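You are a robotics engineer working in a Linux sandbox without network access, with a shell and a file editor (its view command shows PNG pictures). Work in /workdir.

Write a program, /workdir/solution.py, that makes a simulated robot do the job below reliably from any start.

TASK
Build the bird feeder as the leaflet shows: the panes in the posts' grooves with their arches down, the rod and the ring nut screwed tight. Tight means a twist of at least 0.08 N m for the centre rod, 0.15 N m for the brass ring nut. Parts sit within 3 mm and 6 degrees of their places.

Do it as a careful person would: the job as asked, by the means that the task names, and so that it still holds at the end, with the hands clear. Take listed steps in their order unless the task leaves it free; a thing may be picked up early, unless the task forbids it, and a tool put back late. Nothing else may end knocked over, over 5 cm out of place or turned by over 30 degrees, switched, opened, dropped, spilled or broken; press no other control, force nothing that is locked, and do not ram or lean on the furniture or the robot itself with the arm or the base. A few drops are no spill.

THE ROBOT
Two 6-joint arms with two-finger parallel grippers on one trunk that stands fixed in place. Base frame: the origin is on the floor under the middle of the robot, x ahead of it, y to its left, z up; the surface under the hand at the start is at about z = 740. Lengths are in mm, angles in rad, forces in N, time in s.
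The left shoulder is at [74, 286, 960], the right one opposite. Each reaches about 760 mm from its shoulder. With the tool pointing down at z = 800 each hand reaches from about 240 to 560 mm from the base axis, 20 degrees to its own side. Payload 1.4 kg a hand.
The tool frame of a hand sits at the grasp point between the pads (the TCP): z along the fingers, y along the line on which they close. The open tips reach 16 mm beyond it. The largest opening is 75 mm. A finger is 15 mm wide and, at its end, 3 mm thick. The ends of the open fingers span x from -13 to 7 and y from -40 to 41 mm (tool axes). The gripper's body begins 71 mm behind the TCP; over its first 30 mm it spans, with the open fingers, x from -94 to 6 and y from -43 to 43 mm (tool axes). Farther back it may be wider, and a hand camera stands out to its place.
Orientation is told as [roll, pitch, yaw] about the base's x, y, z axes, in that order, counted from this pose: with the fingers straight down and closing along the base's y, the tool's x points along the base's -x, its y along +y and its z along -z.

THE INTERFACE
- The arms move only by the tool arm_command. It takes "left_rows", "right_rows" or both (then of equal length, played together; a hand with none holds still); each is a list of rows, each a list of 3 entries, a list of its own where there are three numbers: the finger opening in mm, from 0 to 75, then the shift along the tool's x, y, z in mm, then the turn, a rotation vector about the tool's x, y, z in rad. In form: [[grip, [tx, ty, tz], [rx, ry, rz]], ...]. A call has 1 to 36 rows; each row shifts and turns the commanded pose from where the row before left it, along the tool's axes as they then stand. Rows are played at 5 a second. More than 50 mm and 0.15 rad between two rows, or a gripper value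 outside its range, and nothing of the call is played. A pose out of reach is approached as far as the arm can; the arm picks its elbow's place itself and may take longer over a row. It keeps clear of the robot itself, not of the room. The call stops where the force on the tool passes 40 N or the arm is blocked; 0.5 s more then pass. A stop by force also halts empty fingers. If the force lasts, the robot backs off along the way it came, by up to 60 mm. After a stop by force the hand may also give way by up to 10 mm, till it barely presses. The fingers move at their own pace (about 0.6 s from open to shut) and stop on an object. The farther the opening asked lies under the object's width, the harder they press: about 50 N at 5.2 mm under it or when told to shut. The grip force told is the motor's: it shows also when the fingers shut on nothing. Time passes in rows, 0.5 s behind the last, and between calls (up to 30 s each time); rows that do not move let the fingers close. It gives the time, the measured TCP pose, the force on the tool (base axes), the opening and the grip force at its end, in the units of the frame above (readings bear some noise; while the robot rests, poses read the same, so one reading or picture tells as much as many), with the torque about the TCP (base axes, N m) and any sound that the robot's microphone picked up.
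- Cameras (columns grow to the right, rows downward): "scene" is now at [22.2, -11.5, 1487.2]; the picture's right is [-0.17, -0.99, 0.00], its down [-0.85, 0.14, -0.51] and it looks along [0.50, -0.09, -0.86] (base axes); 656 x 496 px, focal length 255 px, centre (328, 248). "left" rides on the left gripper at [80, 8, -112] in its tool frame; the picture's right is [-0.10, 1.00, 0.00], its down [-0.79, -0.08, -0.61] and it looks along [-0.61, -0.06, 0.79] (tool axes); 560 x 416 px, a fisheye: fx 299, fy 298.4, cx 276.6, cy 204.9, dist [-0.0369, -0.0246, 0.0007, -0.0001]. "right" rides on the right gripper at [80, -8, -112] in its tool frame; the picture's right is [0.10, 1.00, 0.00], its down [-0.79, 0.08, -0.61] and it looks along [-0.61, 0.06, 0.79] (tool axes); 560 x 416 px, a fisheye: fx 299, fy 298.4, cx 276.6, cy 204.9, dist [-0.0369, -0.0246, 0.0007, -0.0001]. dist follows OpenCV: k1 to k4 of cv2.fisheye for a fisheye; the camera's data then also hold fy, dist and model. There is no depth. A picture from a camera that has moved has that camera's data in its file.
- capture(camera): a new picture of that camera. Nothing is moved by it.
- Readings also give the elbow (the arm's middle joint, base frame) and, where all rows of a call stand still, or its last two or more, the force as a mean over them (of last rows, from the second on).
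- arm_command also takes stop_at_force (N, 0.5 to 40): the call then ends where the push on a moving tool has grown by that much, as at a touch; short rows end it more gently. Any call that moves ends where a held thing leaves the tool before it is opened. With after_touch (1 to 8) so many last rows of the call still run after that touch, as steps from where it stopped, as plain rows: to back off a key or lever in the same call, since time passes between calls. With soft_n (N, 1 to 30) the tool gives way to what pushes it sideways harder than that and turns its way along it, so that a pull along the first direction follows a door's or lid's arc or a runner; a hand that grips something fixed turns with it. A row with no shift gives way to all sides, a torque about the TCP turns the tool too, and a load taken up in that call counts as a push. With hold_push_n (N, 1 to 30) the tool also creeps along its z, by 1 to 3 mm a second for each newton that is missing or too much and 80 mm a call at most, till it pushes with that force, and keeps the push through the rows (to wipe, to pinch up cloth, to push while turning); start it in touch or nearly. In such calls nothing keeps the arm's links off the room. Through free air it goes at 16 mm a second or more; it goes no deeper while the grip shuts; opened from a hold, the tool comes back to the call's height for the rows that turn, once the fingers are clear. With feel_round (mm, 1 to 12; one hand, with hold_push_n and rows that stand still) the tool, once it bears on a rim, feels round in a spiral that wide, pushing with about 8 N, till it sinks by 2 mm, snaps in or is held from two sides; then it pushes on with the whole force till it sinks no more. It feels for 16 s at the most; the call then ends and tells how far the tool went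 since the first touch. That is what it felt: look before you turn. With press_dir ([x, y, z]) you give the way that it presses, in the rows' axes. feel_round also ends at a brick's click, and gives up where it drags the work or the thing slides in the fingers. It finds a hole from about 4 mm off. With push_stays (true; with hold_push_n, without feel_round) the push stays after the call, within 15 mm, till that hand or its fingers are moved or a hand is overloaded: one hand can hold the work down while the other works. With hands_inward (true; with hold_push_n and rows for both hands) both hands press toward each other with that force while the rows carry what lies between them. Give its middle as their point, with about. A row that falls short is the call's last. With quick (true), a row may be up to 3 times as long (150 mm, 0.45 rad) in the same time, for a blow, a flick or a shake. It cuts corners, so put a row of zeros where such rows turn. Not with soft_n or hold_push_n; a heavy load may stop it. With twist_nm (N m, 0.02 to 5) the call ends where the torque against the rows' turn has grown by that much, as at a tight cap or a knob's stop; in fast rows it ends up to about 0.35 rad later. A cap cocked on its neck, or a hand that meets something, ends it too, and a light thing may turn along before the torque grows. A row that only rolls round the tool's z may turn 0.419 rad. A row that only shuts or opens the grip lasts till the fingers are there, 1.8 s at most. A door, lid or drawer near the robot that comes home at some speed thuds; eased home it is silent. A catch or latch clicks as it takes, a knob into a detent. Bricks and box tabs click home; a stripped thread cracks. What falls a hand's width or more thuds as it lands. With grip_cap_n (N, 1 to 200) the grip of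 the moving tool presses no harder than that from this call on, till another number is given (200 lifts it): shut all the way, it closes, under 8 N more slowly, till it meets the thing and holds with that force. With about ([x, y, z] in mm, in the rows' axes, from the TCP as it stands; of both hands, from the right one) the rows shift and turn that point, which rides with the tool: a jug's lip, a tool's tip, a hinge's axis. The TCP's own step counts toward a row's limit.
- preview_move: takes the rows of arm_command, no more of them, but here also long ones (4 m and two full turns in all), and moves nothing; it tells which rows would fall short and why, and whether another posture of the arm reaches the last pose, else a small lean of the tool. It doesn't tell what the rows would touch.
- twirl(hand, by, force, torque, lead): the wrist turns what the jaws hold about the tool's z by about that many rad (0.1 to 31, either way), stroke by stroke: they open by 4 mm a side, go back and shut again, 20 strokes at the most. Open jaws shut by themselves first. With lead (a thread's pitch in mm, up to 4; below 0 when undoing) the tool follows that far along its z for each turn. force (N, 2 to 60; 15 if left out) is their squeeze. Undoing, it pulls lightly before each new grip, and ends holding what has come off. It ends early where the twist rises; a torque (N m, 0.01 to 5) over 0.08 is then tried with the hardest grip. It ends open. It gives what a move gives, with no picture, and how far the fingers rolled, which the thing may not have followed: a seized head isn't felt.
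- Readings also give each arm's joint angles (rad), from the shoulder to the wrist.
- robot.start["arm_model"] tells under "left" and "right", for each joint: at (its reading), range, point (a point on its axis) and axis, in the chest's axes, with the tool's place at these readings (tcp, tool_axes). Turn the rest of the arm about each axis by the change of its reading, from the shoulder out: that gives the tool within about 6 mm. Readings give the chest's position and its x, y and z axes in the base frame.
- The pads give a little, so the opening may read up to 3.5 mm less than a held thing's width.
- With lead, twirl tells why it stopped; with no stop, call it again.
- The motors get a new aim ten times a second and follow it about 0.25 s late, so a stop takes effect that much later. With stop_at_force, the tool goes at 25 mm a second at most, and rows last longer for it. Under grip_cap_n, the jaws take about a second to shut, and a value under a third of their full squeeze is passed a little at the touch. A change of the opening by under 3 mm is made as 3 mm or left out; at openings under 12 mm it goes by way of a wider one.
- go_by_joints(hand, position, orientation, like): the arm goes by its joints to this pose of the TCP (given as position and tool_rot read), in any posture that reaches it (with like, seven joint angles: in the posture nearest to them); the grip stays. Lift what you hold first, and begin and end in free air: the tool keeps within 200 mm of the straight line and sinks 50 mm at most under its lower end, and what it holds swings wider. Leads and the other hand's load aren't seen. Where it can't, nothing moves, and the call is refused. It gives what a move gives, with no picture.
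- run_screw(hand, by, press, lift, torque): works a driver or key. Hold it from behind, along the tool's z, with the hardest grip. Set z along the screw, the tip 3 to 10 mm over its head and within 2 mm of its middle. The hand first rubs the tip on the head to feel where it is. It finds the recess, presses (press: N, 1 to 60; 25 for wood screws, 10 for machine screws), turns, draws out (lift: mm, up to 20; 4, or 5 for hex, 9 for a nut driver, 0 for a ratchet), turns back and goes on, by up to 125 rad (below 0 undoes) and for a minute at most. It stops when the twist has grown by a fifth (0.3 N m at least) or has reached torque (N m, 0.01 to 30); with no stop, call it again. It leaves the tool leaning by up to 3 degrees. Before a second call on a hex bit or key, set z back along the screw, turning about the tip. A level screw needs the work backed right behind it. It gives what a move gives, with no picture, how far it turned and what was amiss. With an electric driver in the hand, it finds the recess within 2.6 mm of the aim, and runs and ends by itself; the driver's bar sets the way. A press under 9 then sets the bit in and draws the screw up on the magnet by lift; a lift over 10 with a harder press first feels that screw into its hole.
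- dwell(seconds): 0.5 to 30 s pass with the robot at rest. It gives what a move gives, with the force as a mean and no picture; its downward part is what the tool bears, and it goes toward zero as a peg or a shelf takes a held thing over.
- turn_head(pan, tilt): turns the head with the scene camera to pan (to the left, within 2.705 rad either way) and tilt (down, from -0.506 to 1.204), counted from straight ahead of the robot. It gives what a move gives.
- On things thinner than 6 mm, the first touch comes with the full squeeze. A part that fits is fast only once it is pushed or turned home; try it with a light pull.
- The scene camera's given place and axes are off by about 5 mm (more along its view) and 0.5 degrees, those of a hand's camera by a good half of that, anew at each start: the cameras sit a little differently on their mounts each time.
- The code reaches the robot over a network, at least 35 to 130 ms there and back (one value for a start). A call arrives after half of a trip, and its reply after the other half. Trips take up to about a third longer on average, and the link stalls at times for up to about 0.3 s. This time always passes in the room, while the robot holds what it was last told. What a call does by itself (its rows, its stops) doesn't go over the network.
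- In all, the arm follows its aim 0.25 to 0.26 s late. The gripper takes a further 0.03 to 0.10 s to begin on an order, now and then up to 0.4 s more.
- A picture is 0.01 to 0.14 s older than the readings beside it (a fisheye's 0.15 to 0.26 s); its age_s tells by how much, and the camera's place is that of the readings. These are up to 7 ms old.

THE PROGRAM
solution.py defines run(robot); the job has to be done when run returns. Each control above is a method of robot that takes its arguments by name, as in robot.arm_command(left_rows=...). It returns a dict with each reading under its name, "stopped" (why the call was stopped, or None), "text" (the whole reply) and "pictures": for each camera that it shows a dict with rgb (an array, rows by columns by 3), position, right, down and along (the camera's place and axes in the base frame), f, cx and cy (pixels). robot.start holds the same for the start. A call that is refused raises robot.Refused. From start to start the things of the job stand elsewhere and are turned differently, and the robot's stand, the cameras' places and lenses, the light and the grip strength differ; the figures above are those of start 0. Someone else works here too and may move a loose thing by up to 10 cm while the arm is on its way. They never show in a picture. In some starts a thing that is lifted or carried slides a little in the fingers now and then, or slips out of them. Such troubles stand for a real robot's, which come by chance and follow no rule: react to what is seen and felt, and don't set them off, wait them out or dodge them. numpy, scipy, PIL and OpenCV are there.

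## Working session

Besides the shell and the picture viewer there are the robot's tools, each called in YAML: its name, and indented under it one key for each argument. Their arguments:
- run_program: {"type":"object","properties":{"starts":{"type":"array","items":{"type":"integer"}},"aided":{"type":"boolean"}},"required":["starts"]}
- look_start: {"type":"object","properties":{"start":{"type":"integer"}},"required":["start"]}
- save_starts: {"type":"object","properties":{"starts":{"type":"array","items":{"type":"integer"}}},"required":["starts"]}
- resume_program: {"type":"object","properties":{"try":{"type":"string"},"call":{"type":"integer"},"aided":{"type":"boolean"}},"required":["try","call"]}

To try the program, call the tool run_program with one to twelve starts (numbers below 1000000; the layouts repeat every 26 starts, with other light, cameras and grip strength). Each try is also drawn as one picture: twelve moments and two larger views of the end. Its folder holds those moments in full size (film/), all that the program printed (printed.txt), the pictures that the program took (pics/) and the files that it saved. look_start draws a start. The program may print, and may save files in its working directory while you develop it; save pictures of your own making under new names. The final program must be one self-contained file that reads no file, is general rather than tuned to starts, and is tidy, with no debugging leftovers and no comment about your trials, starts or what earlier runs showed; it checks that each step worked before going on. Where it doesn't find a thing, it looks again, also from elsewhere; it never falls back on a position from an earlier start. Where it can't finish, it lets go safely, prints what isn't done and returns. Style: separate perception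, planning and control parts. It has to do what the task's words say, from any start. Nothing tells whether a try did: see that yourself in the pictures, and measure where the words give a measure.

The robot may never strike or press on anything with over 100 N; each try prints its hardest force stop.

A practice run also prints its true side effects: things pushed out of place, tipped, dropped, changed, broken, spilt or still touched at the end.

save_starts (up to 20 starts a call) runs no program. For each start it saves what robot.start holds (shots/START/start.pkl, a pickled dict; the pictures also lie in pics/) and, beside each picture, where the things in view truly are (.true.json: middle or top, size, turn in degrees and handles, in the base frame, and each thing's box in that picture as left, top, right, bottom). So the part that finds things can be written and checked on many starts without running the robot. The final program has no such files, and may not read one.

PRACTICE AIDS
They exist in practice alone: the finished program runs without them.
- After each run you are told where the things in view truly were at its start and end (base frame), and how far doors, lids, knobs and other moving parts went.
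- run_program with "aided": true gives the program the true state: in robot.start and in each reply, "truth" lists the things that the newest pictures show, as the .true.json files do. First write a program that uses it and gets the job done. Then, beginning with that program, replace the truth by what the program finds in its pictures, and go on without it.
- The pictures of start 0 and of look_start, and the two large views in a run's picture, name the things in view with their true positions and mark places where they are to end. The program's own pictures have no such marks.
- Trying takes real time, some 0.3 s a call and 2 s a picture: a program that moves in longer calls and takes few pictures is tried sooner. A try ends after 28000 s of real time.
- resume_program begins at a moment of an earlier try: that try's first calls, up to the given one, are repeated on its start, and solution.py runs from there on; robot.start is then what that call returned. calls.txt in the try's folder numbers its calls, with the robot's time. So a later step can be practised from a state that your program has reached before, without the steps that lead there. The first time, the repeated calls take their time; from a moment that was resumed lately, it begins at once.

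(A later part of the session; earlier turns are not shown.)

```bash
cd /workdir; cat src/c_things.py src/f_world.py
```

```text
# Each part's origin is the middle of the face that it sits on when it is built in; z is up.
FLOOR, RIM, RECESS, BASE_STUD = 25.0, 39.0, 10.0, 10.0
POST_LENGTH, TENON, POST_AT = 100.0, 10.0, 45.0
ROD_LENGTH, ROD_STUD = 161.0, 25.0
FRAME_HEIGHT, ROOF_HEIGHT, ROOF_PLUG, WASHER_HEIGHT, PIN = 12.0, 53.5, 8.0, 9.5, 11.0
EAVE = FLOOR + POST_LENGTH + FRAME_HEIGHT
RIDGE, SHOULDER, TIP = EAVE + ROOF_HEIGHT, FLOOR + ROD_LENGTH, FLOOR + ROD_LENGTH + ROD_STUD
UPRIGHT, LYING = 0.0, PI / 2
SIDES = (-1, 1)
CORNERS = tuple(itertools.product(SIDES, SIDES))


def base_shape():
    s = Shape("wood", 14)
    s.box((-120, -90, 0), (120, 90, FLOOR))
    s.cone(pose(), FLOOR, 3, FLOOR + BASE_STUD, 3, None)
    for k in SIDES:
        s.box((-120, k * 76, FLOOR), (120, k * 90, RIM))
        s.box((k * 106, -90, FLOOR), (k * 120, 90, RIM))
        s.bore(shift(k * 82, 0, FLOOR), 18.8, 1.0)
    for k, m in CORNERS:
        s.bore(shift(k * 113, m * 35, RIM), 3.5, 1.0)
        s.bore(shift(k * 35, m * 83, RIM), 3.5, 1.0)
        s.mortise(k * POST_AT, m * POST_AT, FLOOR, 4.7, 1.0)
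    s.square(0, 0, RIM, 120, 90, pitch=7.7)
    s.square(0, 0, RIM, 106, 76, True, pitch=7.7)
    return s.done()


def holder_shape(long, wide, high, holes=(), bore=0.0, chamfer=0.0):
    """A wooden holder that is screwed to the table."""
    s = Shape("wood")
    s.box((-long, -wide, 0), (long, wide, high))
    s.square(0, 0, high, long, wide, pitch=5.1)
    for x, y in holes:
        s.bore(shift(x, y, high), bore, chamfer)
    return s.done()


def rod_shape(radius=6.85, length=ROD_LENGTH):
    s = Shape("steel", 5)
    s.cone(pose(), 0, radius, length, radius, ANY, (False, True))
    s.cone(pose(), length, 2.8, length + ROD_STUD, 2.8, ANY, (False, True))
    return s.done()


def cone_shape():
    s = Shape("yellow")
    s.cone(pose(), 0, 31.3, 24, 13, ends=(True, False))
    s.cone(pose(), 24, 13, 37.7, 13, ends=(False, True))
    s.bore(shift(0, 0, 37.7), 7.6)
    return s.done()


def cup_shape(radius=17.4, high=33.6, inner=15.3):
    s = Shape("blue")
    s.cone(pose(), 0, radius, high, radius)
    s.bore(shift(0, 0, high), inner)
    return s.done()


def post_shape(half=7.85):
    """A post; its grooves face along +x and +y."""
    s = Shape("red", 5)
    s.box((-half, -half, 0), (half, half, POST_LENGTH), SKIN, 3.1)
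    s.box((-3.9, -3.9, 0.7 - TENON), (3.9, 3.9, 0), SKIN, 2.3)
    s.box((-3.9, -3.9, POST_LENGTH), (3.9, 3.9, POST_LENGTH + TENON - 0.7), SKIN, 2.3)
    for (d, e), k in itertools.product(((X, Y), (Y, X)), SIDES):
        foot = half * d + 2.2 * k * e
        s.line(foot + 2 * Z, foot + (POST_LENGTH - 14) * Z, d, -k * e, LIT, 5.3)
    return s.done()


def pane_shape(half=40.0, high=98.0, arch=17.0):
    s = Shape("glass", 6)
    s.box((-half, -1.5, arch), (half, 1.5, high))
    outline = [vec(-half, 0, 0), vec(-half, 0, high), vec(half, 0, high), vec(half, 0, 0)]
    outline += [arch * vec(math.cos(a), 0, math.sin(a)) for a in np.linspace(0, PI, 7)]
    for k in SIDES:
        s.box((k * arch, -1.5, 0), (k * half, 1.5, arch))
        for a, b in zip(outline, outline[1:] + outline[:1]):
            s.line(a + 1.5 * k * Y, b + 1.5 * k * Y, cross(b - a, Y), k * Y, SKIN, 3.1)
    return s.done()


def frame_shape():
    s = Shape("wood")
    for k in SIDES:
        s.box((-58, k * 30, 0), (58, k * 58, FRAME_HEIGHT))
        s.box((k * 30, -58, 0), (k * 58, 58, FRAME_HEIGHT))
    s.edges_of_box((-58, -58, 0), (58, 58, FRAME_HEIGHT), SKIN, 8.3)
    s.square(0, 0, FRAME_HEIGHT, 58, 58, pitch=6.1)
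    s.square(0, 0, FRAME_HEIGHT, 30, 30, True, 5.1)
    for k, m in CORNERS:
        s.mortise(k * POST_AT, m * POST_AT, FRAME_HEIGHT, 4.7, 0.9)
    return s.done()


def perch_shape(half=49.0, radius=6.0, high=20.0, leg=5.15):
    s = Shape("green", 5)
    s.cone(pose(Z * high, rot(Y * PI / 2)), -half, radius, half, radius)
    for k in SIDES:
        s.cone(shift(k * 35, 0, 0), 0, leg, high - radius, leg, ends=(True, False))
        s.cone(shift(k * 35, 0, 0), -PIN, 3, 0, 3, None)
    return s.done()


def roof_shape():
    s = Shape("green", 12)
    rings = [[(k * r, m * r, z) for k, m in ((1, 1), (-1, 1), (-1, -1), (1, -1))]
             for r, z in ((80, 0), (80, 3.5), (12, 38.7))]
    s.solid(np.vstack(rings))
    s.box((-29, -29, -ROOF_PLUG), (29, 29, 0))
    slopes = [rot(Z * i * PI / 2) @ vec(35.2, 0, 68) for i in range(5)]
    for i in range(4):
        s.line(rings[0][i - 1], rings[0][i], -Z, slopes[i] * (1, 1, 0), SKIN, 5.1)
        s.line(rings[1][i - 1], rings[1][i], slopes[i], slopes[i] * (1, 1, 0), SKIN, 5.1)
        s.line(rings[1][i], rings[2][i], slopes[i], slopes[i + 1], SKIN, 5.1)
    s.grain = 5
    s.cone(pose(), 38.7, 13.75, ROOF_HEIGHT, 13.75, ANY, (False, True))
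    s.bore(shift(0, 0, ROOF_HEIGHT), 7.8)
    return s.done()


def washer_shape(radius=16.8, high=WASHER_HEIGHT):
    s = Shape("copper", 5)
    s.cone(pose(), 0, radius, high, radius)
    s.bore(shift(0, 0, high), 3.5)
    return s.done()


def nut_shape(radius=12.4, high=17.6, middle=31.0, ring=11.0, wire=2.2):
    """The ring nut; its ring lies in the plane y = 0."""
    s = Shape("brass", 5)
    s.cone(pose(), 0, radius, high, radius)
    s.bore(turn(X * PI), 3.2)
    centres = [vec(ring * math.sin(a), 0, middle + ring * math.cos(a)) for a in np.arange(13) * PI / 6]
    for a, b in zip(centres, centres[1:]):
        s.cone(pose(a, rotation_onto(Z, b - a)), 0, wire, norm(b - a), wire, ends=(False, False))
    return s.done()


def joined_shape(shape, poses):
    """The solids of several like things as one shape."""
    s = Shape(shape.colour)
    for t, (_, corners, _) in itertools.product(poses, shape.solids):
        s.solid(carry(t, corners))
    return s.done()


def zone_shape(low, high):
    s = Shape("dark")
    s.box(low, high)
    return s.done()


def spins(count):
    return np.array([turn(Z * a) for a in np.linspace(0, 2 * PI, count, endpoint=False)])


def from_above(height):
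    return pose(Z * height, TOOL_DOWN) @ shift(2, 0, 0)


# How a thing is turned: with which grasp, and to which twist (N m).
Thread = collections.namedtuple("Thread", "grasp width twist")


class Kind:
    """What is known of a sort of thing beforehand: its shape, how it may lie, and how it may be gripped.

    folds tells in how many steps round its z it looks the same (0: in any). A rest is a pose in which it stays on the
    table, and the turn after which that looks the same; the first is the usual one. The twins are the turns, end over
    end and in so many rolls round its z, after which its outline is much the same.
    """

    def __init__(self, name, shape, folds, squeeze=200.0, rests=(UPRIGHT,), rolls=1):
        self.name, self.shape, self.folds, self.squeeze = name, shape, folds, squeeze
        self.spins = self.seat_spins = spins(folds or 24)
        self.twins = turned_by(spins(rolls)[:, None], np.outer((0, PI), X), shape.middle).reshape(-1, 4, 4)
        self.rests = [(self.resting(turn(X * tip)), 2 * PI if tip else folds and 2 * PI / folds) for tip in rests]
        self.stances = np.array([t @ twin for t in [pose()] + [rest for rest, _ in self.rests] for twin in self.twins])
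        self.grasps, self.widths, self.costs, self.shallow = np.zeros((0, 4, 4)), np.zeros(0), np.zeros(0), np.zeros(0)
        self.thread = None

    def fits(self, catches, play, span=0.0, mate=None, entry=0.0, fall=0.0):
        """How it goes in: straight down from the height entry, onto things of the kind mate, till the height fall.

        It may catch at the heights in catches, unless its points at span from its axis are within play (x, y).
        It is lined up at the height hover, where it is still free to move.
        """
        self.catches, self.play, self.span, self.mate = catches, vec(*play), span, mate
        self.entry, self.fall = max(entry, *catches), fall
        self.hover = self.entry if mate is not None and mate.thread else catches[0]

    def screws(self, lead_in, thread):
        """Its thread takes hold once it has gone on by lead_in."""
        self.thread, self.seat_spins = thread, spins(24)
        self.fall = self.entry - lead_in

    def resting(self, t):
        return shift(0, 0, -carry(t, self.shape.corners)[:, 2].min()) @ t

    def pinch(self, point, closing, way, width, depth, tilts, cost=0.0):
        """Adds grasps: the pads close on a point that lies so deep beyond the TCP.

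        The way in is tilted round the closing line, and the fingertips never reach farther than without a tilt.
        """
        way = np.asarray(way, float)
        for tilt in tilts:
            along = rot(np.multiply(closing, tilt)) @ way
            tool = pose(point, np.c_[cross(closing, along), closing, along]) @ shift(3 - 0.4 * depth, 0, -depth)
            excess = ((carry(tool, FINGERTIP) - point) @ way).max() - (FINGERTIP[0][2] - depth)
            self.grasps = np.concatenate([self.grasps, [pose(-max(excess, 0) * way) @ tool]])
            self.widths, self.costs = np.r_[self.widths, width], np.r_[self.costs, cost + 0.3 * min(abs(tilt), 1)]
            self.shallow = np.r_[self.shallow, max(depth - 11.5, 0)]


def fan(most, pitch=0.2):
    return np.arange(-most, most + 1e-6, pitch)


BASE = Kind("base", base_shape(), 2)
for along, sign in itertools.product((-55, 0, 55), SIDES):
    BASE.pinch((along, 83, 34), sign * Y, -Z, 14, 10, fan(0.9, 0.3), abs(along) / 150)
    BASE.pinch((113, 0.6 * along, 34), sign * X, -Z, 14, 10, fan(0.9, 0.3), 0.2 + abs(along) / 150)

ROD = Kind("rod", rod_shape(), 0, rests=[LYING])
ROD.fits([BASE_STUD], (0.6, 0.6))
ROD.screws(5.0, Thread(from_above(148), 14, 0.08))
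for height, extra in ((146, 0), (115, 0.1), (80, 0.2), (40, 0.6)):
    ROD.pinch((0, 0, height), X, -Z, 14, 2 if height > 100 else 12, fan(1.6), extra)
ROD.costs += 1.5 * np.arccos(-ROD.grasps[:, 2, 2])

CONE = Kind("cone", cone_shape(), 0, rests=[UPRIGHT, 2.03])
CONE.fits([ROD_LENGTH], (1.0, 1.0), mate=ROD, entry=ROD_LENGTH + ROD_STUD, fall=15.0)
CONE.pinch((0, 0, 31), X, -Z, 26, 10, fan(1.5, 0.15))
CONE.pinch((0, 0, 33), X, -Z, 26, 12.5, fan(1.2, 0.15), 0.8)
CONE.pinch((0, 0, 31), X, unit(-Y + 0.3 * Z), 26, 10, fan(0.6), 0.8)
CONE.pinch((0, 0, 1), X, Z, 61, 8, fan(0.6), 1.5)

CUP = Kind("cup", cup_shape(), 0, squeeze=20.0, rests=[UPRIGHT, LYING])
CUP.fits([RECESS], (0.8, 0.8))
CUP.pinch((0, 0, 25), X, -Z, 36, 8, fan(1.6))
CUP.pinch((0, 0, 29), X, -Z, 36, 12.5, fan(1.2, 0.15), 0.8)
CUP.pinch((0, 0, 8), X, Z, 36, 8, fan(1.6), 0.8)

POST = Kind("post", post_shape(), 1, rests=[LYING], rolls=4)
POST.fits([TENON], (0.8, 0.8), 6)
for closing, (height, extra) in itertools.product((X, Y, -X, -Y), ((84, 0), (50, 0.3))):
    POST.pinch((0, 0, height), closing, -Z, 16, 2 if height > 60 else 9, fan(1.6), extra)
for closing in (X, Y, -X, -Y):
    POST.pinch((0, 0, 16), closing, Z, 16, 2, fan(1.5, 0.3), 0.5)
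    for height, side in itertools.product((20, 50, 80), SIDES):
        POST.pinch((0, 0, height), closing, side * cross(closing, Z), 16, 11.5, fan(0.9, 0.3), 0.8)

PANE = Kind("pane", pane_shape(), 2, rests=[LYING])
PANE.fits([POST_LENGTH], (0.9, 0.5), 39, POST, POST_LENGTH + TENON, 1.0)
for across in range(-24, 25, 4):
    PANE.pinch((across, 0, 89), Y, -Z, 3, 11, fan(1.05, 0.15), abs(across) / 100)
for across, height in itertools.product((-28, 28), (25, 45, 60, 75)):
    PANE.pinch((across, 0, height), Y, -np.sign(across) * X, 3, 6, fan(1.2), 0.5)
for across, side in itertools.product((-28, 28), SIDES):
    PANE.pinch((across, 0, 9), side * Y, Z, 3, 9, fan(1.2), 0.8)
    PANE.pinch((across, 0, 2), X, side * Y, 24, 15.8, fan(0.9, 0.15), 2.5)

FRAME = Kind("frame", frame_shape(), 4)
FRAME.fits([TENON], (0.9, 0.9), 45, POST, TIP - FLOOR - POST_LENGTH)
for along, sign in itertools.product((-15, 0, 15), SIDES):
    FRAME.pinch((44, along, 7.5), sign * X, -Z, 28, 12, fan(0.9, 0.15), abs(along) / 150)
    FRAME.pinch((48, along, 6), sign * Z, -X, 12, 8, fan(0.9, 0.3), 1.0)

PERCH = Kind("perch", perch_shape(), 2, rests=[LYING - 0.04])
PERCH.fits([PIN], (0.6, 0.7), 35)
for along, angle in itertools.product((-17, 0, 17), np.radians((-45, -30, -18, 0, 18, 30, 45))):
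    PERCH.pinch((along, 0, 20), rot(X * angle) @ Y, rot(X * angle) @ -Z, 12, 10, fan(0.8), abs(along) / 100)
for side, roll in itertools.product(SIDES, (-0.15, 0, 0.15)):
    for along in (-45, -17, 0, 17, 45):
        PERCH.pinch((along, 0, 20), rot(X * roll) @ Z * side, rot(X * roll) @ -Y * side, 12, 13.5 + 8 * abs(roll),
                    fan(0.96, 0.16), abs(along) / 100 + 2 * abs(roll))
    for along in (-17, 17):
        PERCH.pinch((along, 0, 20), rot(X * 3 * roll) @ Z * side, rot(X * 3 * roll) @ -Y * side, 12, 8, fan(0.9, 0.3), 0.2)
    for along, (height, width) in itertools.product((-35, 35), ((4, 10.3), (-7, 6))):
        for closing in (X, -X):
            PERCH.pinch((along, 0, height), rot(Z * roll) @ closing, rot(Z * roll) @ -Y * side, width, 13.5 + 8 * abs(roll),
                        fan(0.96, 0.16), 0.6 + 2 * abs(roll) + (height < 0))

ROOF = Kind("roof", roof_shape(), 4)
ROOF.fits([SHOULDER + ROOF_PLUG - EAVE, ROOF_PLUG], (1.0, 1.0), 30, ROD, TIP + ROOF_PLUG - EAVE)
for angle in np.radians((0, 22.5, 45, 67.5)):
    ROOF.pinch((0, 0, 47), rot(Z * angle) @ X, -Z, 28, 11, fan(0.8))
ROOF.pinch((0, 0, -4), X, Z, 58, 13.5, fan(0.9, 0.15), 1.0)

WASHER = Kind("washer", washer_shape(), 0)
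WASHER.fits([TIP - RIDGE], (0.5, 0.5), mate=ROD)
WASHER.pinch((0, 0, 6.5), X, -Z, 34, 12.5, fan(0.8, 0.1))
WASHER.pinch((0, 0, 4.75), X, Y, 34, 10, fan(0.6), 1.0)

NUT = Kind("nut", nut_shape(), 2, rests=[LYING, UPRIGHT])
NUT.fits([TIP - RIDGE - WASHER_HEIGHT], (0.5, 0.5), mate=ROD)
NUT.screws(5.0, Thread(from_above(22.5), 25, 0.15))
NUT.pinch((0, 0, 9), Y, -Z, 25, 10, fan(2.4))
NUT.pinch((0, 0, 33), Y, -Z, 4.4, 4, fan(1.6))
for roll in (-0.35, 0, 0.35):
    NUT.pinch((0, 0, 9), rot(Z * roll) @ X, -Z, 25, 10, fan(2.4), abs(roll))
    NUT.pinch((0, 0, 9), rot(Z * roll) @ X, rot(Z * roll) @ Y, 25, 12.5, fan(1.0), 0.5 + abs(roll))
for side in SIDES:
    NUT.pinch((0, 0, 22), side * Z, Y, 44, 13, fan(1.0), 1.5)

PERCH_BLOCK = Kind("perch block", holder_shape(85, 55, 17, itertools.product(43 * (np.arange(4) - 1.5), (-35, 35)),
                                               3.9, 0.6), 2)
POST_RACK = Kind("post rack", holder_shape(85.5, 17, 16), 2)
PANE_RACK = Kind("pane rack", holder_shape(75, 48, 28), 2)
ROD_BLOCK = Kind("rod block", holder_shape(22, 22, 43, [(0, 0)], 8.6), 4)

# What each holder holds, how deep, and where.
STOCK = {POST_RACK: (POST, TENON, [flat(46 * i - 69, 0, 16, PI / 2) for i in range(4)]),
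         PANE_RACK: (PANE, 24.0, [flat(40 * i - 60, 0, 4, PI / 2) for i in range(4)]),
         ROD_BLOCK: (ROD, 39.0, [shift(0, 0, 4)])}
PERCH_SLOTS = [flat(43 * (i - 1.5), 0, 17, PI / 2) for i in range(4)]

# The parts' places on the base, in the leaflet's order.
QUARTERS = [turn(Z * i * PI / 2) for i in range(4)]
SEATS = {ROD: [shift(0, 0, FLOOR)],
         CONE: [shift(0, 0, FLOOR)],
         CUP: [shift(k * 82, 0, FLOOR - RECESS) for k in SIDES],
         POST: [quarter @ shift(-POST_AT, -POST_AT, FLOOR) for quarter in QUARTERS],
         PANE: [quarter @ shift(0, POST_AT, FLOOR) for quarter in QUARTERS],
         FRAME: [shift(0, 0, FLOOR + POST_LENGTH)],
         PERCH: [quarter @ shift(0, 113 if i % 2 else 83, RIM) for i, quarter in enumerate(QUARTERS)],
         ROOF: [shift(0, 0, EAVE)],
         WASHER: [shift(0, 0, RIDGE)],
         NUT: [shift(0, 0, RIDGE + WASHER_HEIGHT)]}


class Thing(Node):
    """A part or a holder. It has to be lifted by depth to come free; seat is its place once it is built in.

    One that is astray may lie in any pose.
    """

    def __init__(self, kind, t, parent=None, depth=0.0):
        super().__init__(t, parent, kind.shape, kind.name)
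        self.kind, self.depth, self.seat, self.astray = kind, depth, None, False

    def middle(self):
        return carry(self.world(), self.shape.middle)


class World:
    """The robot and the things as far as they are known, and how pictures improve on that."""

    SLACK = vec(0.15, 0.15, 0.15, 0.001, 0.001, 0.001)
    PLAY = vec(0.6, 0.6, 0.6, 0.0025, 0.0025, 0.0025)
    SLIP = vec(7, 0.3, 7, 0.02, 0.2, 0.02)
    NUDGE = vec(4, 4, 0.5, 0, 0, 0.03)
    ASTRAY = vec(10, 10, 10, 0.04, 0.04, 0.04)

    def __init__(self, start):
        self.estimate, self.things, self.zones, self.sides, self.refuted = Estimate(), [], [], None, []
        self.left, self.right = self.arms = [Arm(name, start) for name in ("left", "right")]
        self.plate = Node(pose(), None, plate_shape(), "plate")
        self.head = Node(camera_pose(start["pictures"]["scene"]))
        self.head_camera = Node(pose(), self.head)
        self.estimate.doubt(self.head_camera, (5, 5, 8, 0.009, 0.009, 0.009))
        for arm in self.arms:
            self.doubt_links(arm)
            self.estimate.doubt(arm.tool, self.PLAY)
            self.estimate.doubt(arm.camera, (2.2, 2.2, 2.2, 0.004, 0.004, 0.004))
            view = self.view(arm.name, start["pictures"][arm.name])
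            for finger in arm.fingers:
                self.measure(view, finger)

    def doubt_links(self, arm, share=1.0):
        for i, (link, axis) in enumerate(zip(arm.links, arm.axes)):
            turns = (0.003 if i else 0.013) + 0.03 * np.abs(axis)
            self.estimate.doubt(link, share * np.r_[(0.5, 0.5, 0.5) if i else (6, 4, 2), turns])

    def read(self, reply):
        for arm in self.arms:
            before = arm.q
            arm.read(reply)
            moved = np.abs(arm.q - before).max()
            if moved > 0.003:
                self.estimate.fade(arm.tool, arm.nominal[6], 0.85 * math.exp(-moved / 0.4), self.PLAY)
            if arm.held and arm.gap < 0.45 * arm.pinch:
                self.lose(arm.held)

    def view(self, name, picture):
        if name == "scene":
            self.head.t = camera_pose(picture)
            return View(picture, self.head_camera)
        return View(picture, (self.left if name == "left" else self.right).camera)

    def other(self, arm):
        return self.left if arm is self.right else self.right

    def holder(self, thing):
        return next((arm for arm in self.arms if arm.held is thing), None)

    def of_kind(self, *kinds):
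        return [thing for thing in self.things if thing.kind in kinds]

    @property
    def base(self):
        return self.of_kind(BASE)[0]

    def lay(self, thing, t, spread, twist):
        """Takes a thing to lie at pose t, give or take a level shift and a turn round the upright."""
        thing.t, thing.parent, thing.depth = t, None, 0.0
        level = pose(thing.shape.middle, t[:3, :3].T)
        self.estimate.doubt(thing, (spread, spread, 0.1, 0.001, 0.001, twist), True, level)
        if t[2, 2] < 0.9:
            self.estimate.doubt(thing, (0.3, 0.3, 0.3, 0.03, 0.01, 0.03), axes=pose(thing.shape.middle))

    def lose(self, thing):
        """Takes a thing to have fallen straight down till it met something."""
        for arm in self.arms:
            arm.held = None if arm.held is thing else arm.held
        falls = moved_by(thing.world(), np.outer(np.arange(0, thing.middle()[2] - TABLE + 8, 4), -Z))
        gaps = still_room(self, [thing]).gaps_over_table(thing.shape, falls)
        self.lay(thing, falls[np.argmax(gaps < -2)], 40.0, 1.0)
        thing.astray = True

    def forget(self, thing):
        self.things.remove(thing)
        self.refuted.append((thing.kind, thing.middle()))

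    def stand(self, thing, holder, t, depth, lean=0.02):
        """Takes a thing to stand in a holder, with some play; a post stands upright on its shoulder."""
        thing.t, thing.parent, thing.depth = t, holder, depth
        lean, twist = (0.002, 0.06) if thing.kind is POST and holder.kind is BASE else (lean, 0.03)
        self.estimate.doubt(thing, (0.7, 0.7, 0.4, lean, lean, twist), True)

    def grasped(self, hold, thing):
        """Takes in that a hand has shut on a thing: the pads have centred it and turned it square to them."""
        self.estimate.rehang(thing, hold.arm.tool)
        slip = offset(hold.grasp, inv(thing.t)) * (1, 0, 1, 0, 1, 0)
        thing.t = inv(hold.grasp @ step(slip))
        self.estimate.doubt(thing, (1.2, 0.6, 1.2, 0.02, 0.04, 0.03), True, inv(thing.t))
        hold.arm.held, hold.arm.pinch = thing, hold.arm.gap

    def free_seats(self, kind):
        return [seat for seat in SEATS[kind] if not any(thing.seat is seat for thing in self.things)]

    def misfit(self, thing, seat):
        """How far the middle of a thing is from where it belongs in a seat, and how far it leans."""
        t = inv(seat) @ relative(thing, self.base)
        return carry(t, thing.shape.middle) - thing.shape.middle, angle_between(t[:3, 2], Z)

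    def sits(self, thing, seat):
        way, lean = self.misfit(thing, seat)
        return norm(way) < 2.7 and lean < 0.09

    def unsure(self, node, reference=None):
        """How far a node may be from where it is thought to be."""
        return math.sqrt(np.linalg.eigvalsh(self.estimate.spread(node, reference)[:3, :3])[-1])

    def solids(self):
        return self.things + [self.plate] + self.left.body + self.right.body

    def blinds(self):
        """All that may hide a thing from a camera."""
        return [node for node in self.solids() if node.name != "camera"]

    def try_fit(self, view, thing, extra=0.0, start=None):
        """Fits a thing in a view, within what is known of it and an extra covariance: gives a Sighting.

        With start, a pose at which it already lies on its edges, there is no wide search.
        """
        others = self.blinds()
        before = self.estimate.spread(thing, view.node) + np.diag(self.SLACK ** 2) + extra
        belief = Belief(thing, before)
        reach, twist = pixel_doubt(view, thing, before)
        if start is not None:
            thing.t, reach = start, 0
        elif reach > 4:
            turns = np.linspace(-twist, twist, 2 * int(twist / 0.03) + 1) if twist > 0.03 else (0.0,)
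            slide_into_place(view, thing, belief, others, min(round(reach), 36), turns)
        trace = fit(view, thing, belief, others, (7, 5, 3, 2) if reach > 8 else (4, 3, 2))
        shares, t, change = (trace.share(), trace.fair_share()), thing.t, offset(belief.mean, thing.t)
        thing.t = belief.mean
        return Sighting(len(trace.points), *shares, change @ belief.weight @ change, reach, t,
                        (thing, view.node, before, change, belief.covariance))

    def rival(self, view, thing, poses):
        """Which of some other poses of a thing suits a view best: by how much better than its own, and as fitted."""
        t, sightings = thing.t, []
        for each in [t, *poses]:
            thing.t = each
            sightings.append(self.try_fit(view, thing, np.diag(self.SLACK ** 2) * 20, each))
        thing.t = t
        best = max(sightings[1:], key=worth)
        return (worth(best) - worth(sightings[0])) * (best.share > 0.5), best.t

    def measure(self, view, thing, least=0.5, wider=None, axes=None, start=None):
        """Improves the estimate by a thing's edges in a view; tells whether the thing was seen.

        With wider, a spread along and round its axes or those of a pose in its frame, it may have moved unnoticed.
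        """
        seen = self.try_fit(view, thing, start=start)
        if wider is not None and seen.count > 20 and (seen.fair < 0.65 or seen.surprise > 20):
            root = (np.eye(6) if axes is None else adjoint(axes)) * wider
            moved = self.try_fit(view, thing, root @ root.T)
            better = moved.fair > seen.fair + (-0.03 if seen.surprise > 20 else 0.2)
            if better and moved.count >= 25 and moved.share > max(least, 0.5) and moved.surprise < 30:
                self.estimate.doubt(thing, wider, axes=axes)
                seen = moved
        if seen.share < least or seen.surprise > 40:
            return False
        self.estimate.learn(*seen.result)
        return True

    def measure_held(self, view, thing):
        """Measures a thing that may have turned in the fingers, or slid down between them."""
        if self.try_fit(view, thing).fair < 0.72:
            down = unit(thing.parent.world()[2, :3] * (-1, 0, -1))
            gain, t = self.rival(view, thing, moved_by(thing.t, np.outer(range(3, 22, 3), down)))
            if gain > (16 if thing.kind is ROD else 12):
                thing.t = t
                self.estimate.doubt(thing, 0.3 * self.SLIP, axes=inv(t))
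        return self.measure(view, thing, 0.4, self.SLIP, inv(thing.t))

    def take_bearings(self, view, arm):
        """Corrects an arm's errors by the firm things that its camera shows; gives those."""
        marks = self.of_kind(BASE)
        if marks and not self.measure(view, marks[0], wider=self.NUDGE):
            seen = self.try_fit(view, marks[0], np.diag(self.ASTRAY ** 2))
            if seen.count > 150 and seen.share > 0.75:
                self.doubt_links(arm, 0.5)
                self.estimate.doubt(marks[0], self.NUDGE)
            if seen.count <= 150 or seen.share <= 0.75 or not self.measure(view, marks[0]):
                marks = []
        marks += [thing for thing in self.of_kind(FRAME, ROOF) if thing.seat is not None and self.measure(view, thing, 0.6)]
        for holder in sorted(self.of_kind(PERCH_BLOCK, *STOCK), key=lambda thing: -len(thing.shape.edges)):
            seen = self.try_fit(view, holder)
            plain = seen.share > 0.6 if seen.reach < 8 else seen.share > 0.8 and (seen.count > 90 or marks)
            if plain and seen.surprise < 25:
                self.estimate.learn(*seen.result)
                marks.append(holder)
        return marks


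Sighting = collections.namedtuple("Sighting", "count share fair surprise reach t result")


def worth(sighting):
    """How much a fit speaks for a pose, counted in edge points."""
    return 50 * sighting.fair + sighting.share * (sighting.count + 6) - sighting.count / 2


def pixel_doubt(view, thing, covariance):
    """How far, in pixels, a thing may show from where it is expected, and how far turned."""
    t, middle = thing.world(), thing.shape.middle
    sight = carry(inv(t), view.eye()) - middle
    moves = adjoint(pose(-middle))
    covariance = moves @ covariance @ moves.T
    across = np.eye(3) - np.outer(unit(sight), unit(sight))
    slide = math.sqrt(np.linalg.eigvalsh(across @ covariance[:3, :3] @ across)[-1])
    twist = math.sqrt(unit(sight) @ covariance[3:, 3:] @ unit(sight))
    return 3 * slide * view.focal[0] / norm(sight), min(3 * twist, 0.3)
```

```bash
cd /workdir; cat src/n_skills.py src/p_job.py
```

```text
# ======================================================================================================================
# Control: looking, taking and putting down
# ======================================================================================================================

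def posture_for(arm, tool):
    q, margin = arm.inverse(tool)
    if margin < 0:
        raise Trouble("out of the %s arm's reach" % arm.name)
    return q


def backed_off(arm, tool):
    """A pose drawn back along the tool's z, as far as the arm's reach allows."""
    tools = np.array([tool @ shift(0, 0, -back) for back in np.linspace(0, BACK_OFF, 8)])
    within = np.r_[True, arm.inverse(tools[1:])[1] > 0.01, False]
    return tools[within.argmin() - 1]


def dipped(tool, gap):
    """A pose in which fingertips that come near the table all but touch it, and so get under a low thing's middle."""
    height = min(carry(tool @ shift(0, side * gap / 2, 0), FINGERTIP)[:, 2].min() for side in SIDES) - TABLE
    return moved_by(tool, -np.clip(height - 1, 0, 2.5) * Z) if height < 5.5 else tool


class Hands:
    """The skills that move things about."""

    def __init__(self, robot):
        self.world = World(robot.start)
        self.driver = Driver(robot, self.world)
        self.rng = np.random.default_rng(0)

    def park(self, arm, heading=1.0):
        goal = folded(arm, heading * arm.side)
        if arm.q[0] > goal[0] + 0.05 or np.abs(arm.q - goal)[1:].max() > 0.05:
            self.driver.go(arm, goal)

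    def make_room(self, arm):
        """Parks the other arm; if this one bars its way, it goes first."""
        try:
            self.park(self.world.other(arm))
        except Trouble:
            self.park(arm)
            self.park(self.world.other(arm))

    def glance(self, arm):
        """A picture of a hand's camera, and the holders and the base that it shows; they correct the arm's errors."""
        view = self.driver.look(arm.name)
        return view, self.world.take_bearings(view, arm)

    def look_at(self, arm, point, distance, ignoring=(), wish=None, also=()):
        self.driver.go(arm, plan_look(self.world, arm, point, distance, self.rng, wish, ignoring, also))
        return self.glance(arm)

    def look_round(self, arm, thing, distances, point=None):
        """Looks at a thing from one side after another; yields each view and the marks seen in it."""
        sights = []

        def wish(postures, sight):
            return travel(postures, arm.q) / 1500 + 0.5 * sight[:, 2] + sum(
                2 * np.exp(-2 * ((sight - before) ** 2).sum(1)) for before in sights)

        self.make_room(arm)
        for distance in distances:
            aim = thing.middle() if point is None else point
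            view, marks = self.look_at(arm, aim, distance, [thing, thing.parent], wish)
            sights.append(unit(aim - view.eye()))
            yield view, marks

    def nearer_arm(self, point):
        return min(self.world.arms, key=lambda arm: norm(point - arm.foot))

    def overviews(self):
        """Yields views of the table from one place after another, each with the middle, reach and grain to search."""
        world = self.world
        for heading, pans in ((1.6, (0.0,)), (0.5, (0.5, -0.5)), (2.3, (0.0,))):
            for arm in world.arms:
                self.park(arm, heading)
            for pan in pans:
                self.driver.turn_head(pan, 1.05)
                yield self.driver.look("scene"), vec(500, 0, TABLE), 1000, 2.5
        for x, y in itertools.product((300, 620), np.linspace(world.sides[0] + 130, world.sides[1] - 130, 5)):
            point = vec(x, y, TABLE)
            with contextlib.suppress(Trouble):
                self.make_room(self.nearer_arm(point))
                yield self.look_at(self.nearer_arm(point), point, 330, world.things)[0], point, 260, 2.0

    def search(self, kinds):
        """Looks over the table till nothing of some kinds is missing; tells whether that came about."""
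        for overview in self.overviews():
            survey(self.world, *overview)
            if not set(kinds) & set(missing(self.world)):
                return True
        return False

    def find(self, thing, arm=None):
        """Makes sure where a thing is; one that isn't there any more is forgotten."""
        world, size = self.world, thing.shape.radius
        arm = arm or self.nearer_arm(thing.middle())
        for view, marks in self.look_round(arm, thing, (160 + size, 220 + size, 260 + size)):
            if thing in marks or (thing.parent and world.measure(view, thing)) or rediscover(world, view, thing):
                return
        if thing.kind is not BASE:
            world.forget(thing)
        raise Trouble("the %s isn't where it was" % thing.name)

    def close_on(self, hold, thing):
        """Brings a hand to a thing, with a last look from close by, and shuts it."""
        world, driver, arm = self.world, self.driver, hold.arm
        driver.grips[arm] = min(hold.width + TAKE_GAP, 75.0)
        driver.go(arm, posture_for(arm, hold.tool(thing, BACK_OFF)))
        view, marks = self.glance(arm)
        if thing not in marks and not world.measure(view, thing, 0.45) and not world.holder(thing):
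            world.estimate.doubt(thing, (5, 5, 5, 0.03, 0.03, 0.03))
            raise Trouble("the %s wasn't seen in front of the fingers" % thing.name)
        try:
            driver.glide_freely(arm, hold.tool(thing, 0.6 * BACK_OFF))
            driver.glide(arm, dipped(hold.tool(thing), driver.grips[arm]), 8)
            driver.grip(arm, 0, thing.kind.squeeze)
            if not -5 < arm.gap - hold.width < 3 or arm.gap < 0.8:
                raise Trouble("the fingers shut to %.0f mm on the %s" % (arm.gap, thing.name))
        except Trouble:
            self.let_go(arm, max(hold.width, arm.gap))
            world.estimate.doubt(thing, (5, 5, 5, 0.03, 0.03, 0.03))
            raise

    def let_go(self, arm, width, gap=LEAVE_GAP):
        self.driver.grip(arm, width + gap)
        self.driver.glide(arm, backed_off(arm, arm.tool.world()))

    def check_held(self, arm):
        """Measures how the thing sits in a hand."""
        view, _ = self.glance(arm)
        return self.world.measure_held(view, arm.held)

    def take(self, hold, thing):
        arm = hold.arm
        self.make_room(arm)
        self.close_on(hold, thing)
        self.world.grasped(hold, thing)
        self.driver.glide_freely(arm, moved_by(arm.tool.world(), (thing.depth + LIFT) * Z), 8)
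        self.check_held(arm)

    def hand_over(self, giver, posture, hold):
        thing, width = giver.held, giver.gap + 1
        self.make_room(giver)
        self.driver.go(giver, posture)
        self.close_on(hold, thing)
        giver.held = None
        self.world.grasped(hold, thing)
        self.let_go(giver, width)
        self.check_held(hold.arm)

    def put_down(self, arm, t):
        thing, width = arm.held, arm.gap + 1
        self.make_room(arm)
        self.driver.go(arm, posture_for(arm, moved_by(t, 25 * Z) @ inv(thing.t)))
        self.driver.glide(arm, moved_by(t, -1.5 * Z) @ inv(thing.t), 6)
        arm.held = None
        self.world.lay(thing, t, 2.5, 0.05)
        self.let_go(arm, width, 14)

    def rake(self, arm, thing):
        """Draws a thing over the table with the part that an arm holds."""
        world, driver, before = self.world, self.driver, thing.middle()
        cost, start, way = plan_rake(world, Hold(arm, inv(arm.held.t), arm.gap), arm.held, thing, self.rng)
        if not np.isfinite(cost):
            raise Trouble("the %s can't be raked" % thing.name)
        driver.go(arm, posture_for(arm, moved_by(start, 45 * Z)))
        world.measure(self.glance(arm)[0], thing)
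        start = moved_by(start, (thing.middle() - before) * (1, 1, 0))
        driver.glide_freely(arm, moved_by(start, 10 * Z), 8)
        try:
            driver.glide(arm, start, 6)
            driver.glide(arm, moved_by(start, way), 8)
        finally:
            world.lay(thing, moved_by(thing.world(), 0.8 * way), 25.0, 0.5)
        driver.glide(arm, moved_by(start, 0.9 * way + 45 * Z), 8)

    def drag(self, hold, way):
        """Slides the base through some poses; the soft arm is led on by as much as it lags."""
        world, driver, arm, base = self.world, self.driver, hold.arm, self.world.base
        self.make_room(arm)
        self.close_on(hold, base)
        grasp = relative(arm.tool, base)
        postures = arm.inverse(way @ grasp)[0]
        try:
            driver.follow(arm, postures, 8)
            for _ in range(5):
                lag = offset(arm.tool.world() @ inv(grasp), way[-1])
                aim = driver.aims[arm] + 0.8 * (postures[-1] - arm.q)
                if (norm(lag[:2]) < 3 and abs(lag[5]) < 0.02) or arm.room(aim) < 0 or np.abs(aim - arm.q).max() > 0.3:
                    break
                driver.play(arm, np.linspace(driver.aims[arm], aim, 5)[1:])
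        finally:
            t = arm.tool.world() @ inv(grasp)
            world.lay(base, flat(*t[:2, 3], TABLE, yaw_of(t)), 4.0, 0.05)
        driver.play(arm, np.linspace(driver.aims[arm], arm.q, 4)[1:])
        self.let_go(arm, hold.width)


# ======================================================================================================================
# The job
# ======================================================================================================================

class Job:
    """Builds the feeder step by step; a step that goes wrong is thought out anew from what is then known."""

    TRIES = 8

    def __init__(self, robot):
        self.hands = Hands(robot)
        self.world, self.driver, self.rng = self.hands.world, self.hands.driver, self.hands.rng

    def insist(self, action, *arguments):
        for _ in range(self.TRIES - 1):
            try:
                return action(*arguments)
            except Trouble as trouble:
                print("Trying again:", trouble)
        return action(*arguments)

    def begin(self):
        """Finds the things, and each arm's errors by looking at the base."""
        world = self.world
        if world.sides is None:
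            world.zones = [Node(pose(), None, zone_shape((200, -1000, TABLE), (1400, 1000, 900)), "zone")]
        if not self.hands.search([BASE]):
            raise Trouble("the base is not to be found")
        for arm in world.arms:
            seen = [world.base in marks or rediscover(world, view, world.base)
                    for view, marks in self.hands.look_round(arm, world.base, (280, 240, 170, 170))]
            if sum(seen) < 2:
                raise Trouble("the %s hand's camera doesn't make out the base" % arm.name)
        if missing(world):
            self.hands.search(WANTED)

    def make_sure(self, thing):
        if self.world.unsure(thing) > 4:
            hold = plan_take(self.world, thing, [], self.rng)
            self.hands.find(thing, hold and hold.arm)

    def empty_hands(self):
        for arm in self.world.arms:
            if arm.held:
                self.hands.put_down(arm, plan_spot(self.world, arm, swept_room(self.world.base.t[None]), self.rng))

    def take(self, thing, seats):
        """Takes a thing up, if it can be done so that it can go on to one of some seats; gives the arm.

        One that can't be gripped where it lies is first raked nearer.
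        """
        for _ in range(4):
            self.make_sure(thing)
            self.empty_hands()
            hold = plan_take(self.world, thing, seats, self.rng)
            if hold:
                self.hands.take(hold, thing)
                return hold.arm
            self.make_sure(plan_stick(self.world, thing, self.rng)[0])
            stick, hold = plan_stick(self.world, thing, self.rng)
            self.hands.take(hold, stick)
            self.hands.rake(hold.arm, thing)
        raise Trouble("the %s is out of reach" % thing.name)

    def place_base(self):
        """Clears the way for the base and slides it to where both arms reach all of it."""
        world = self.world
        site = plan_site(world)
        for _ in range(16):
            error = offset(site, world.base.t)
            if norm(error[:2]) < 6 and abs(error[5]) < 0.07:
                return
            way = plan_slide(world, site)
            things = [arm.held for arm in world.arms if arm.held] or in_the_way(world, way)
            if things:
                arm = world.holder(things[0]) or self.take(things[0], [])
                self.hands.put_down(arm, plan_spot(world, arm, swept_room(way), self.rng))
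            else:
                if world.unsure(world.base) > 5:
                    self.hands.find(world.base)
                hold, count = plan_drag(world, way)
                self.hands.drag(hold, way[:count])
                self.hands.find(world.base, hold.arm)
        raise Trouble("the base doesn't get to its place")

    def loose(self, kind):
        """The things of a kind that are still to be built in: one that is held, those far out, then the nearest."""
        world = self.world
        if not any(thing.seat is None for thing in world.of_kind(kind)):
            self.hands.search([kind, *(holder for holder in STOCK if STOCK[holder][0] is kind)])
        things = [thing for thing in world.of_kind(kind) if thing.seat is None]
        if not things:
            raise Trouble("no %s is to be found" % kind.name)
        return sorted(things, key=lambda thing: (not world.holder(thing), thing.middle()[0] < 690, thing.middle()[0]))

    def bring(self, thing, wanted):
        """Gets a thing into a hand that can put it into a seat, if it can be one of the wanted; gives its Fitter."""
        world, kind = self.world, thing.kind
        for count in range(6):
            arm = world.holder(thing) or self.take(thing, wanted)
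            hold, free, over = Hold(arm, inv(thing.t), arm.gap), world.free_seats(kind), None
            for seats in (wanted, free):
                cost, seat, goal = plan_seating(world, arm, seats)
                if np.isfinite(cost):
                    return Fitter(self.hands, arm, seat, goal)
                over = plan_hand_over(world, thing, hold, seating_options(world, world.other(arm), thing, seats), self.rng)
                if over:
                    break
            else:
                wishes = relay_options(world, arm, thing, seating_options(world, arm, thing, free))
                over = plan_hand_over(world, thing, hold, wishes, self.rng)
            if not over and (kind is PANE or count % 2):
                over = plan_hand_over(world, thing, hold, self.rng.uniform(0, 1, len(kind.grasps)), self.rng)
            if over:
                self.hands.hand_over(arm, *over[1:])
            elif kind is not PANE:
                self.empty_hands()
        raise Trouble("no way to the seat for the " + thing.name)

    def install(self, kind):
        """Builds one more thing of a kind in."""
        world = self.world
        things, seats = self.loose(kind), world.free_seats(kind)
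        thing, screwer = things[0], Screwer(self.hands, things[0])
        if not (kind.thread and screwer.on_thread()):
            wanted = [plan_pairing(world, things, seats)] if len(seats) > 1 and not world.holder(thing) else seats
            fitter = self.bring(thing, wanted)
            try:
                fitter.approach()
                fitter.lower()
            except Trouble:
                fitter.withdraw()
                raise
            if not kind.thread:
                return fitter.leave()
            screwer.start(fitter.place(fitter.height()))
        screwer.tighten()

    def build(self):
        self.insist(self.begin)
        self.insist(self.place_base)
        for kind in SEATS:
            while self.world.free_seats(kind):
                self.insist(self.install, kind)

    def clear_hands(self):
        """Puts down what is still held, and takes the hands away from the work."""
        self.empty_hands()
        for arm in self.world.arms:
            self.hands.park(arm)

    def undone(self):
        return ["%d x %s" % (len(self.world.free_seats(kind)), kind.name) for kind in SEATS if self.world.free_seats(kind)]


def run(robot):
    job = Job(robot)
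    try:
        job.build()
    except Trouble as trouble:
        print("Stopped: %s. Not built in: %s." % (trouble, ", ".join(job.undone())))
    else:
        print("The bird feeder is built.")
    try:
        job.insist(job.clear_hands)
    except Trouble as trouble:
        print("The hands could not be taken clear:", trouble)
```

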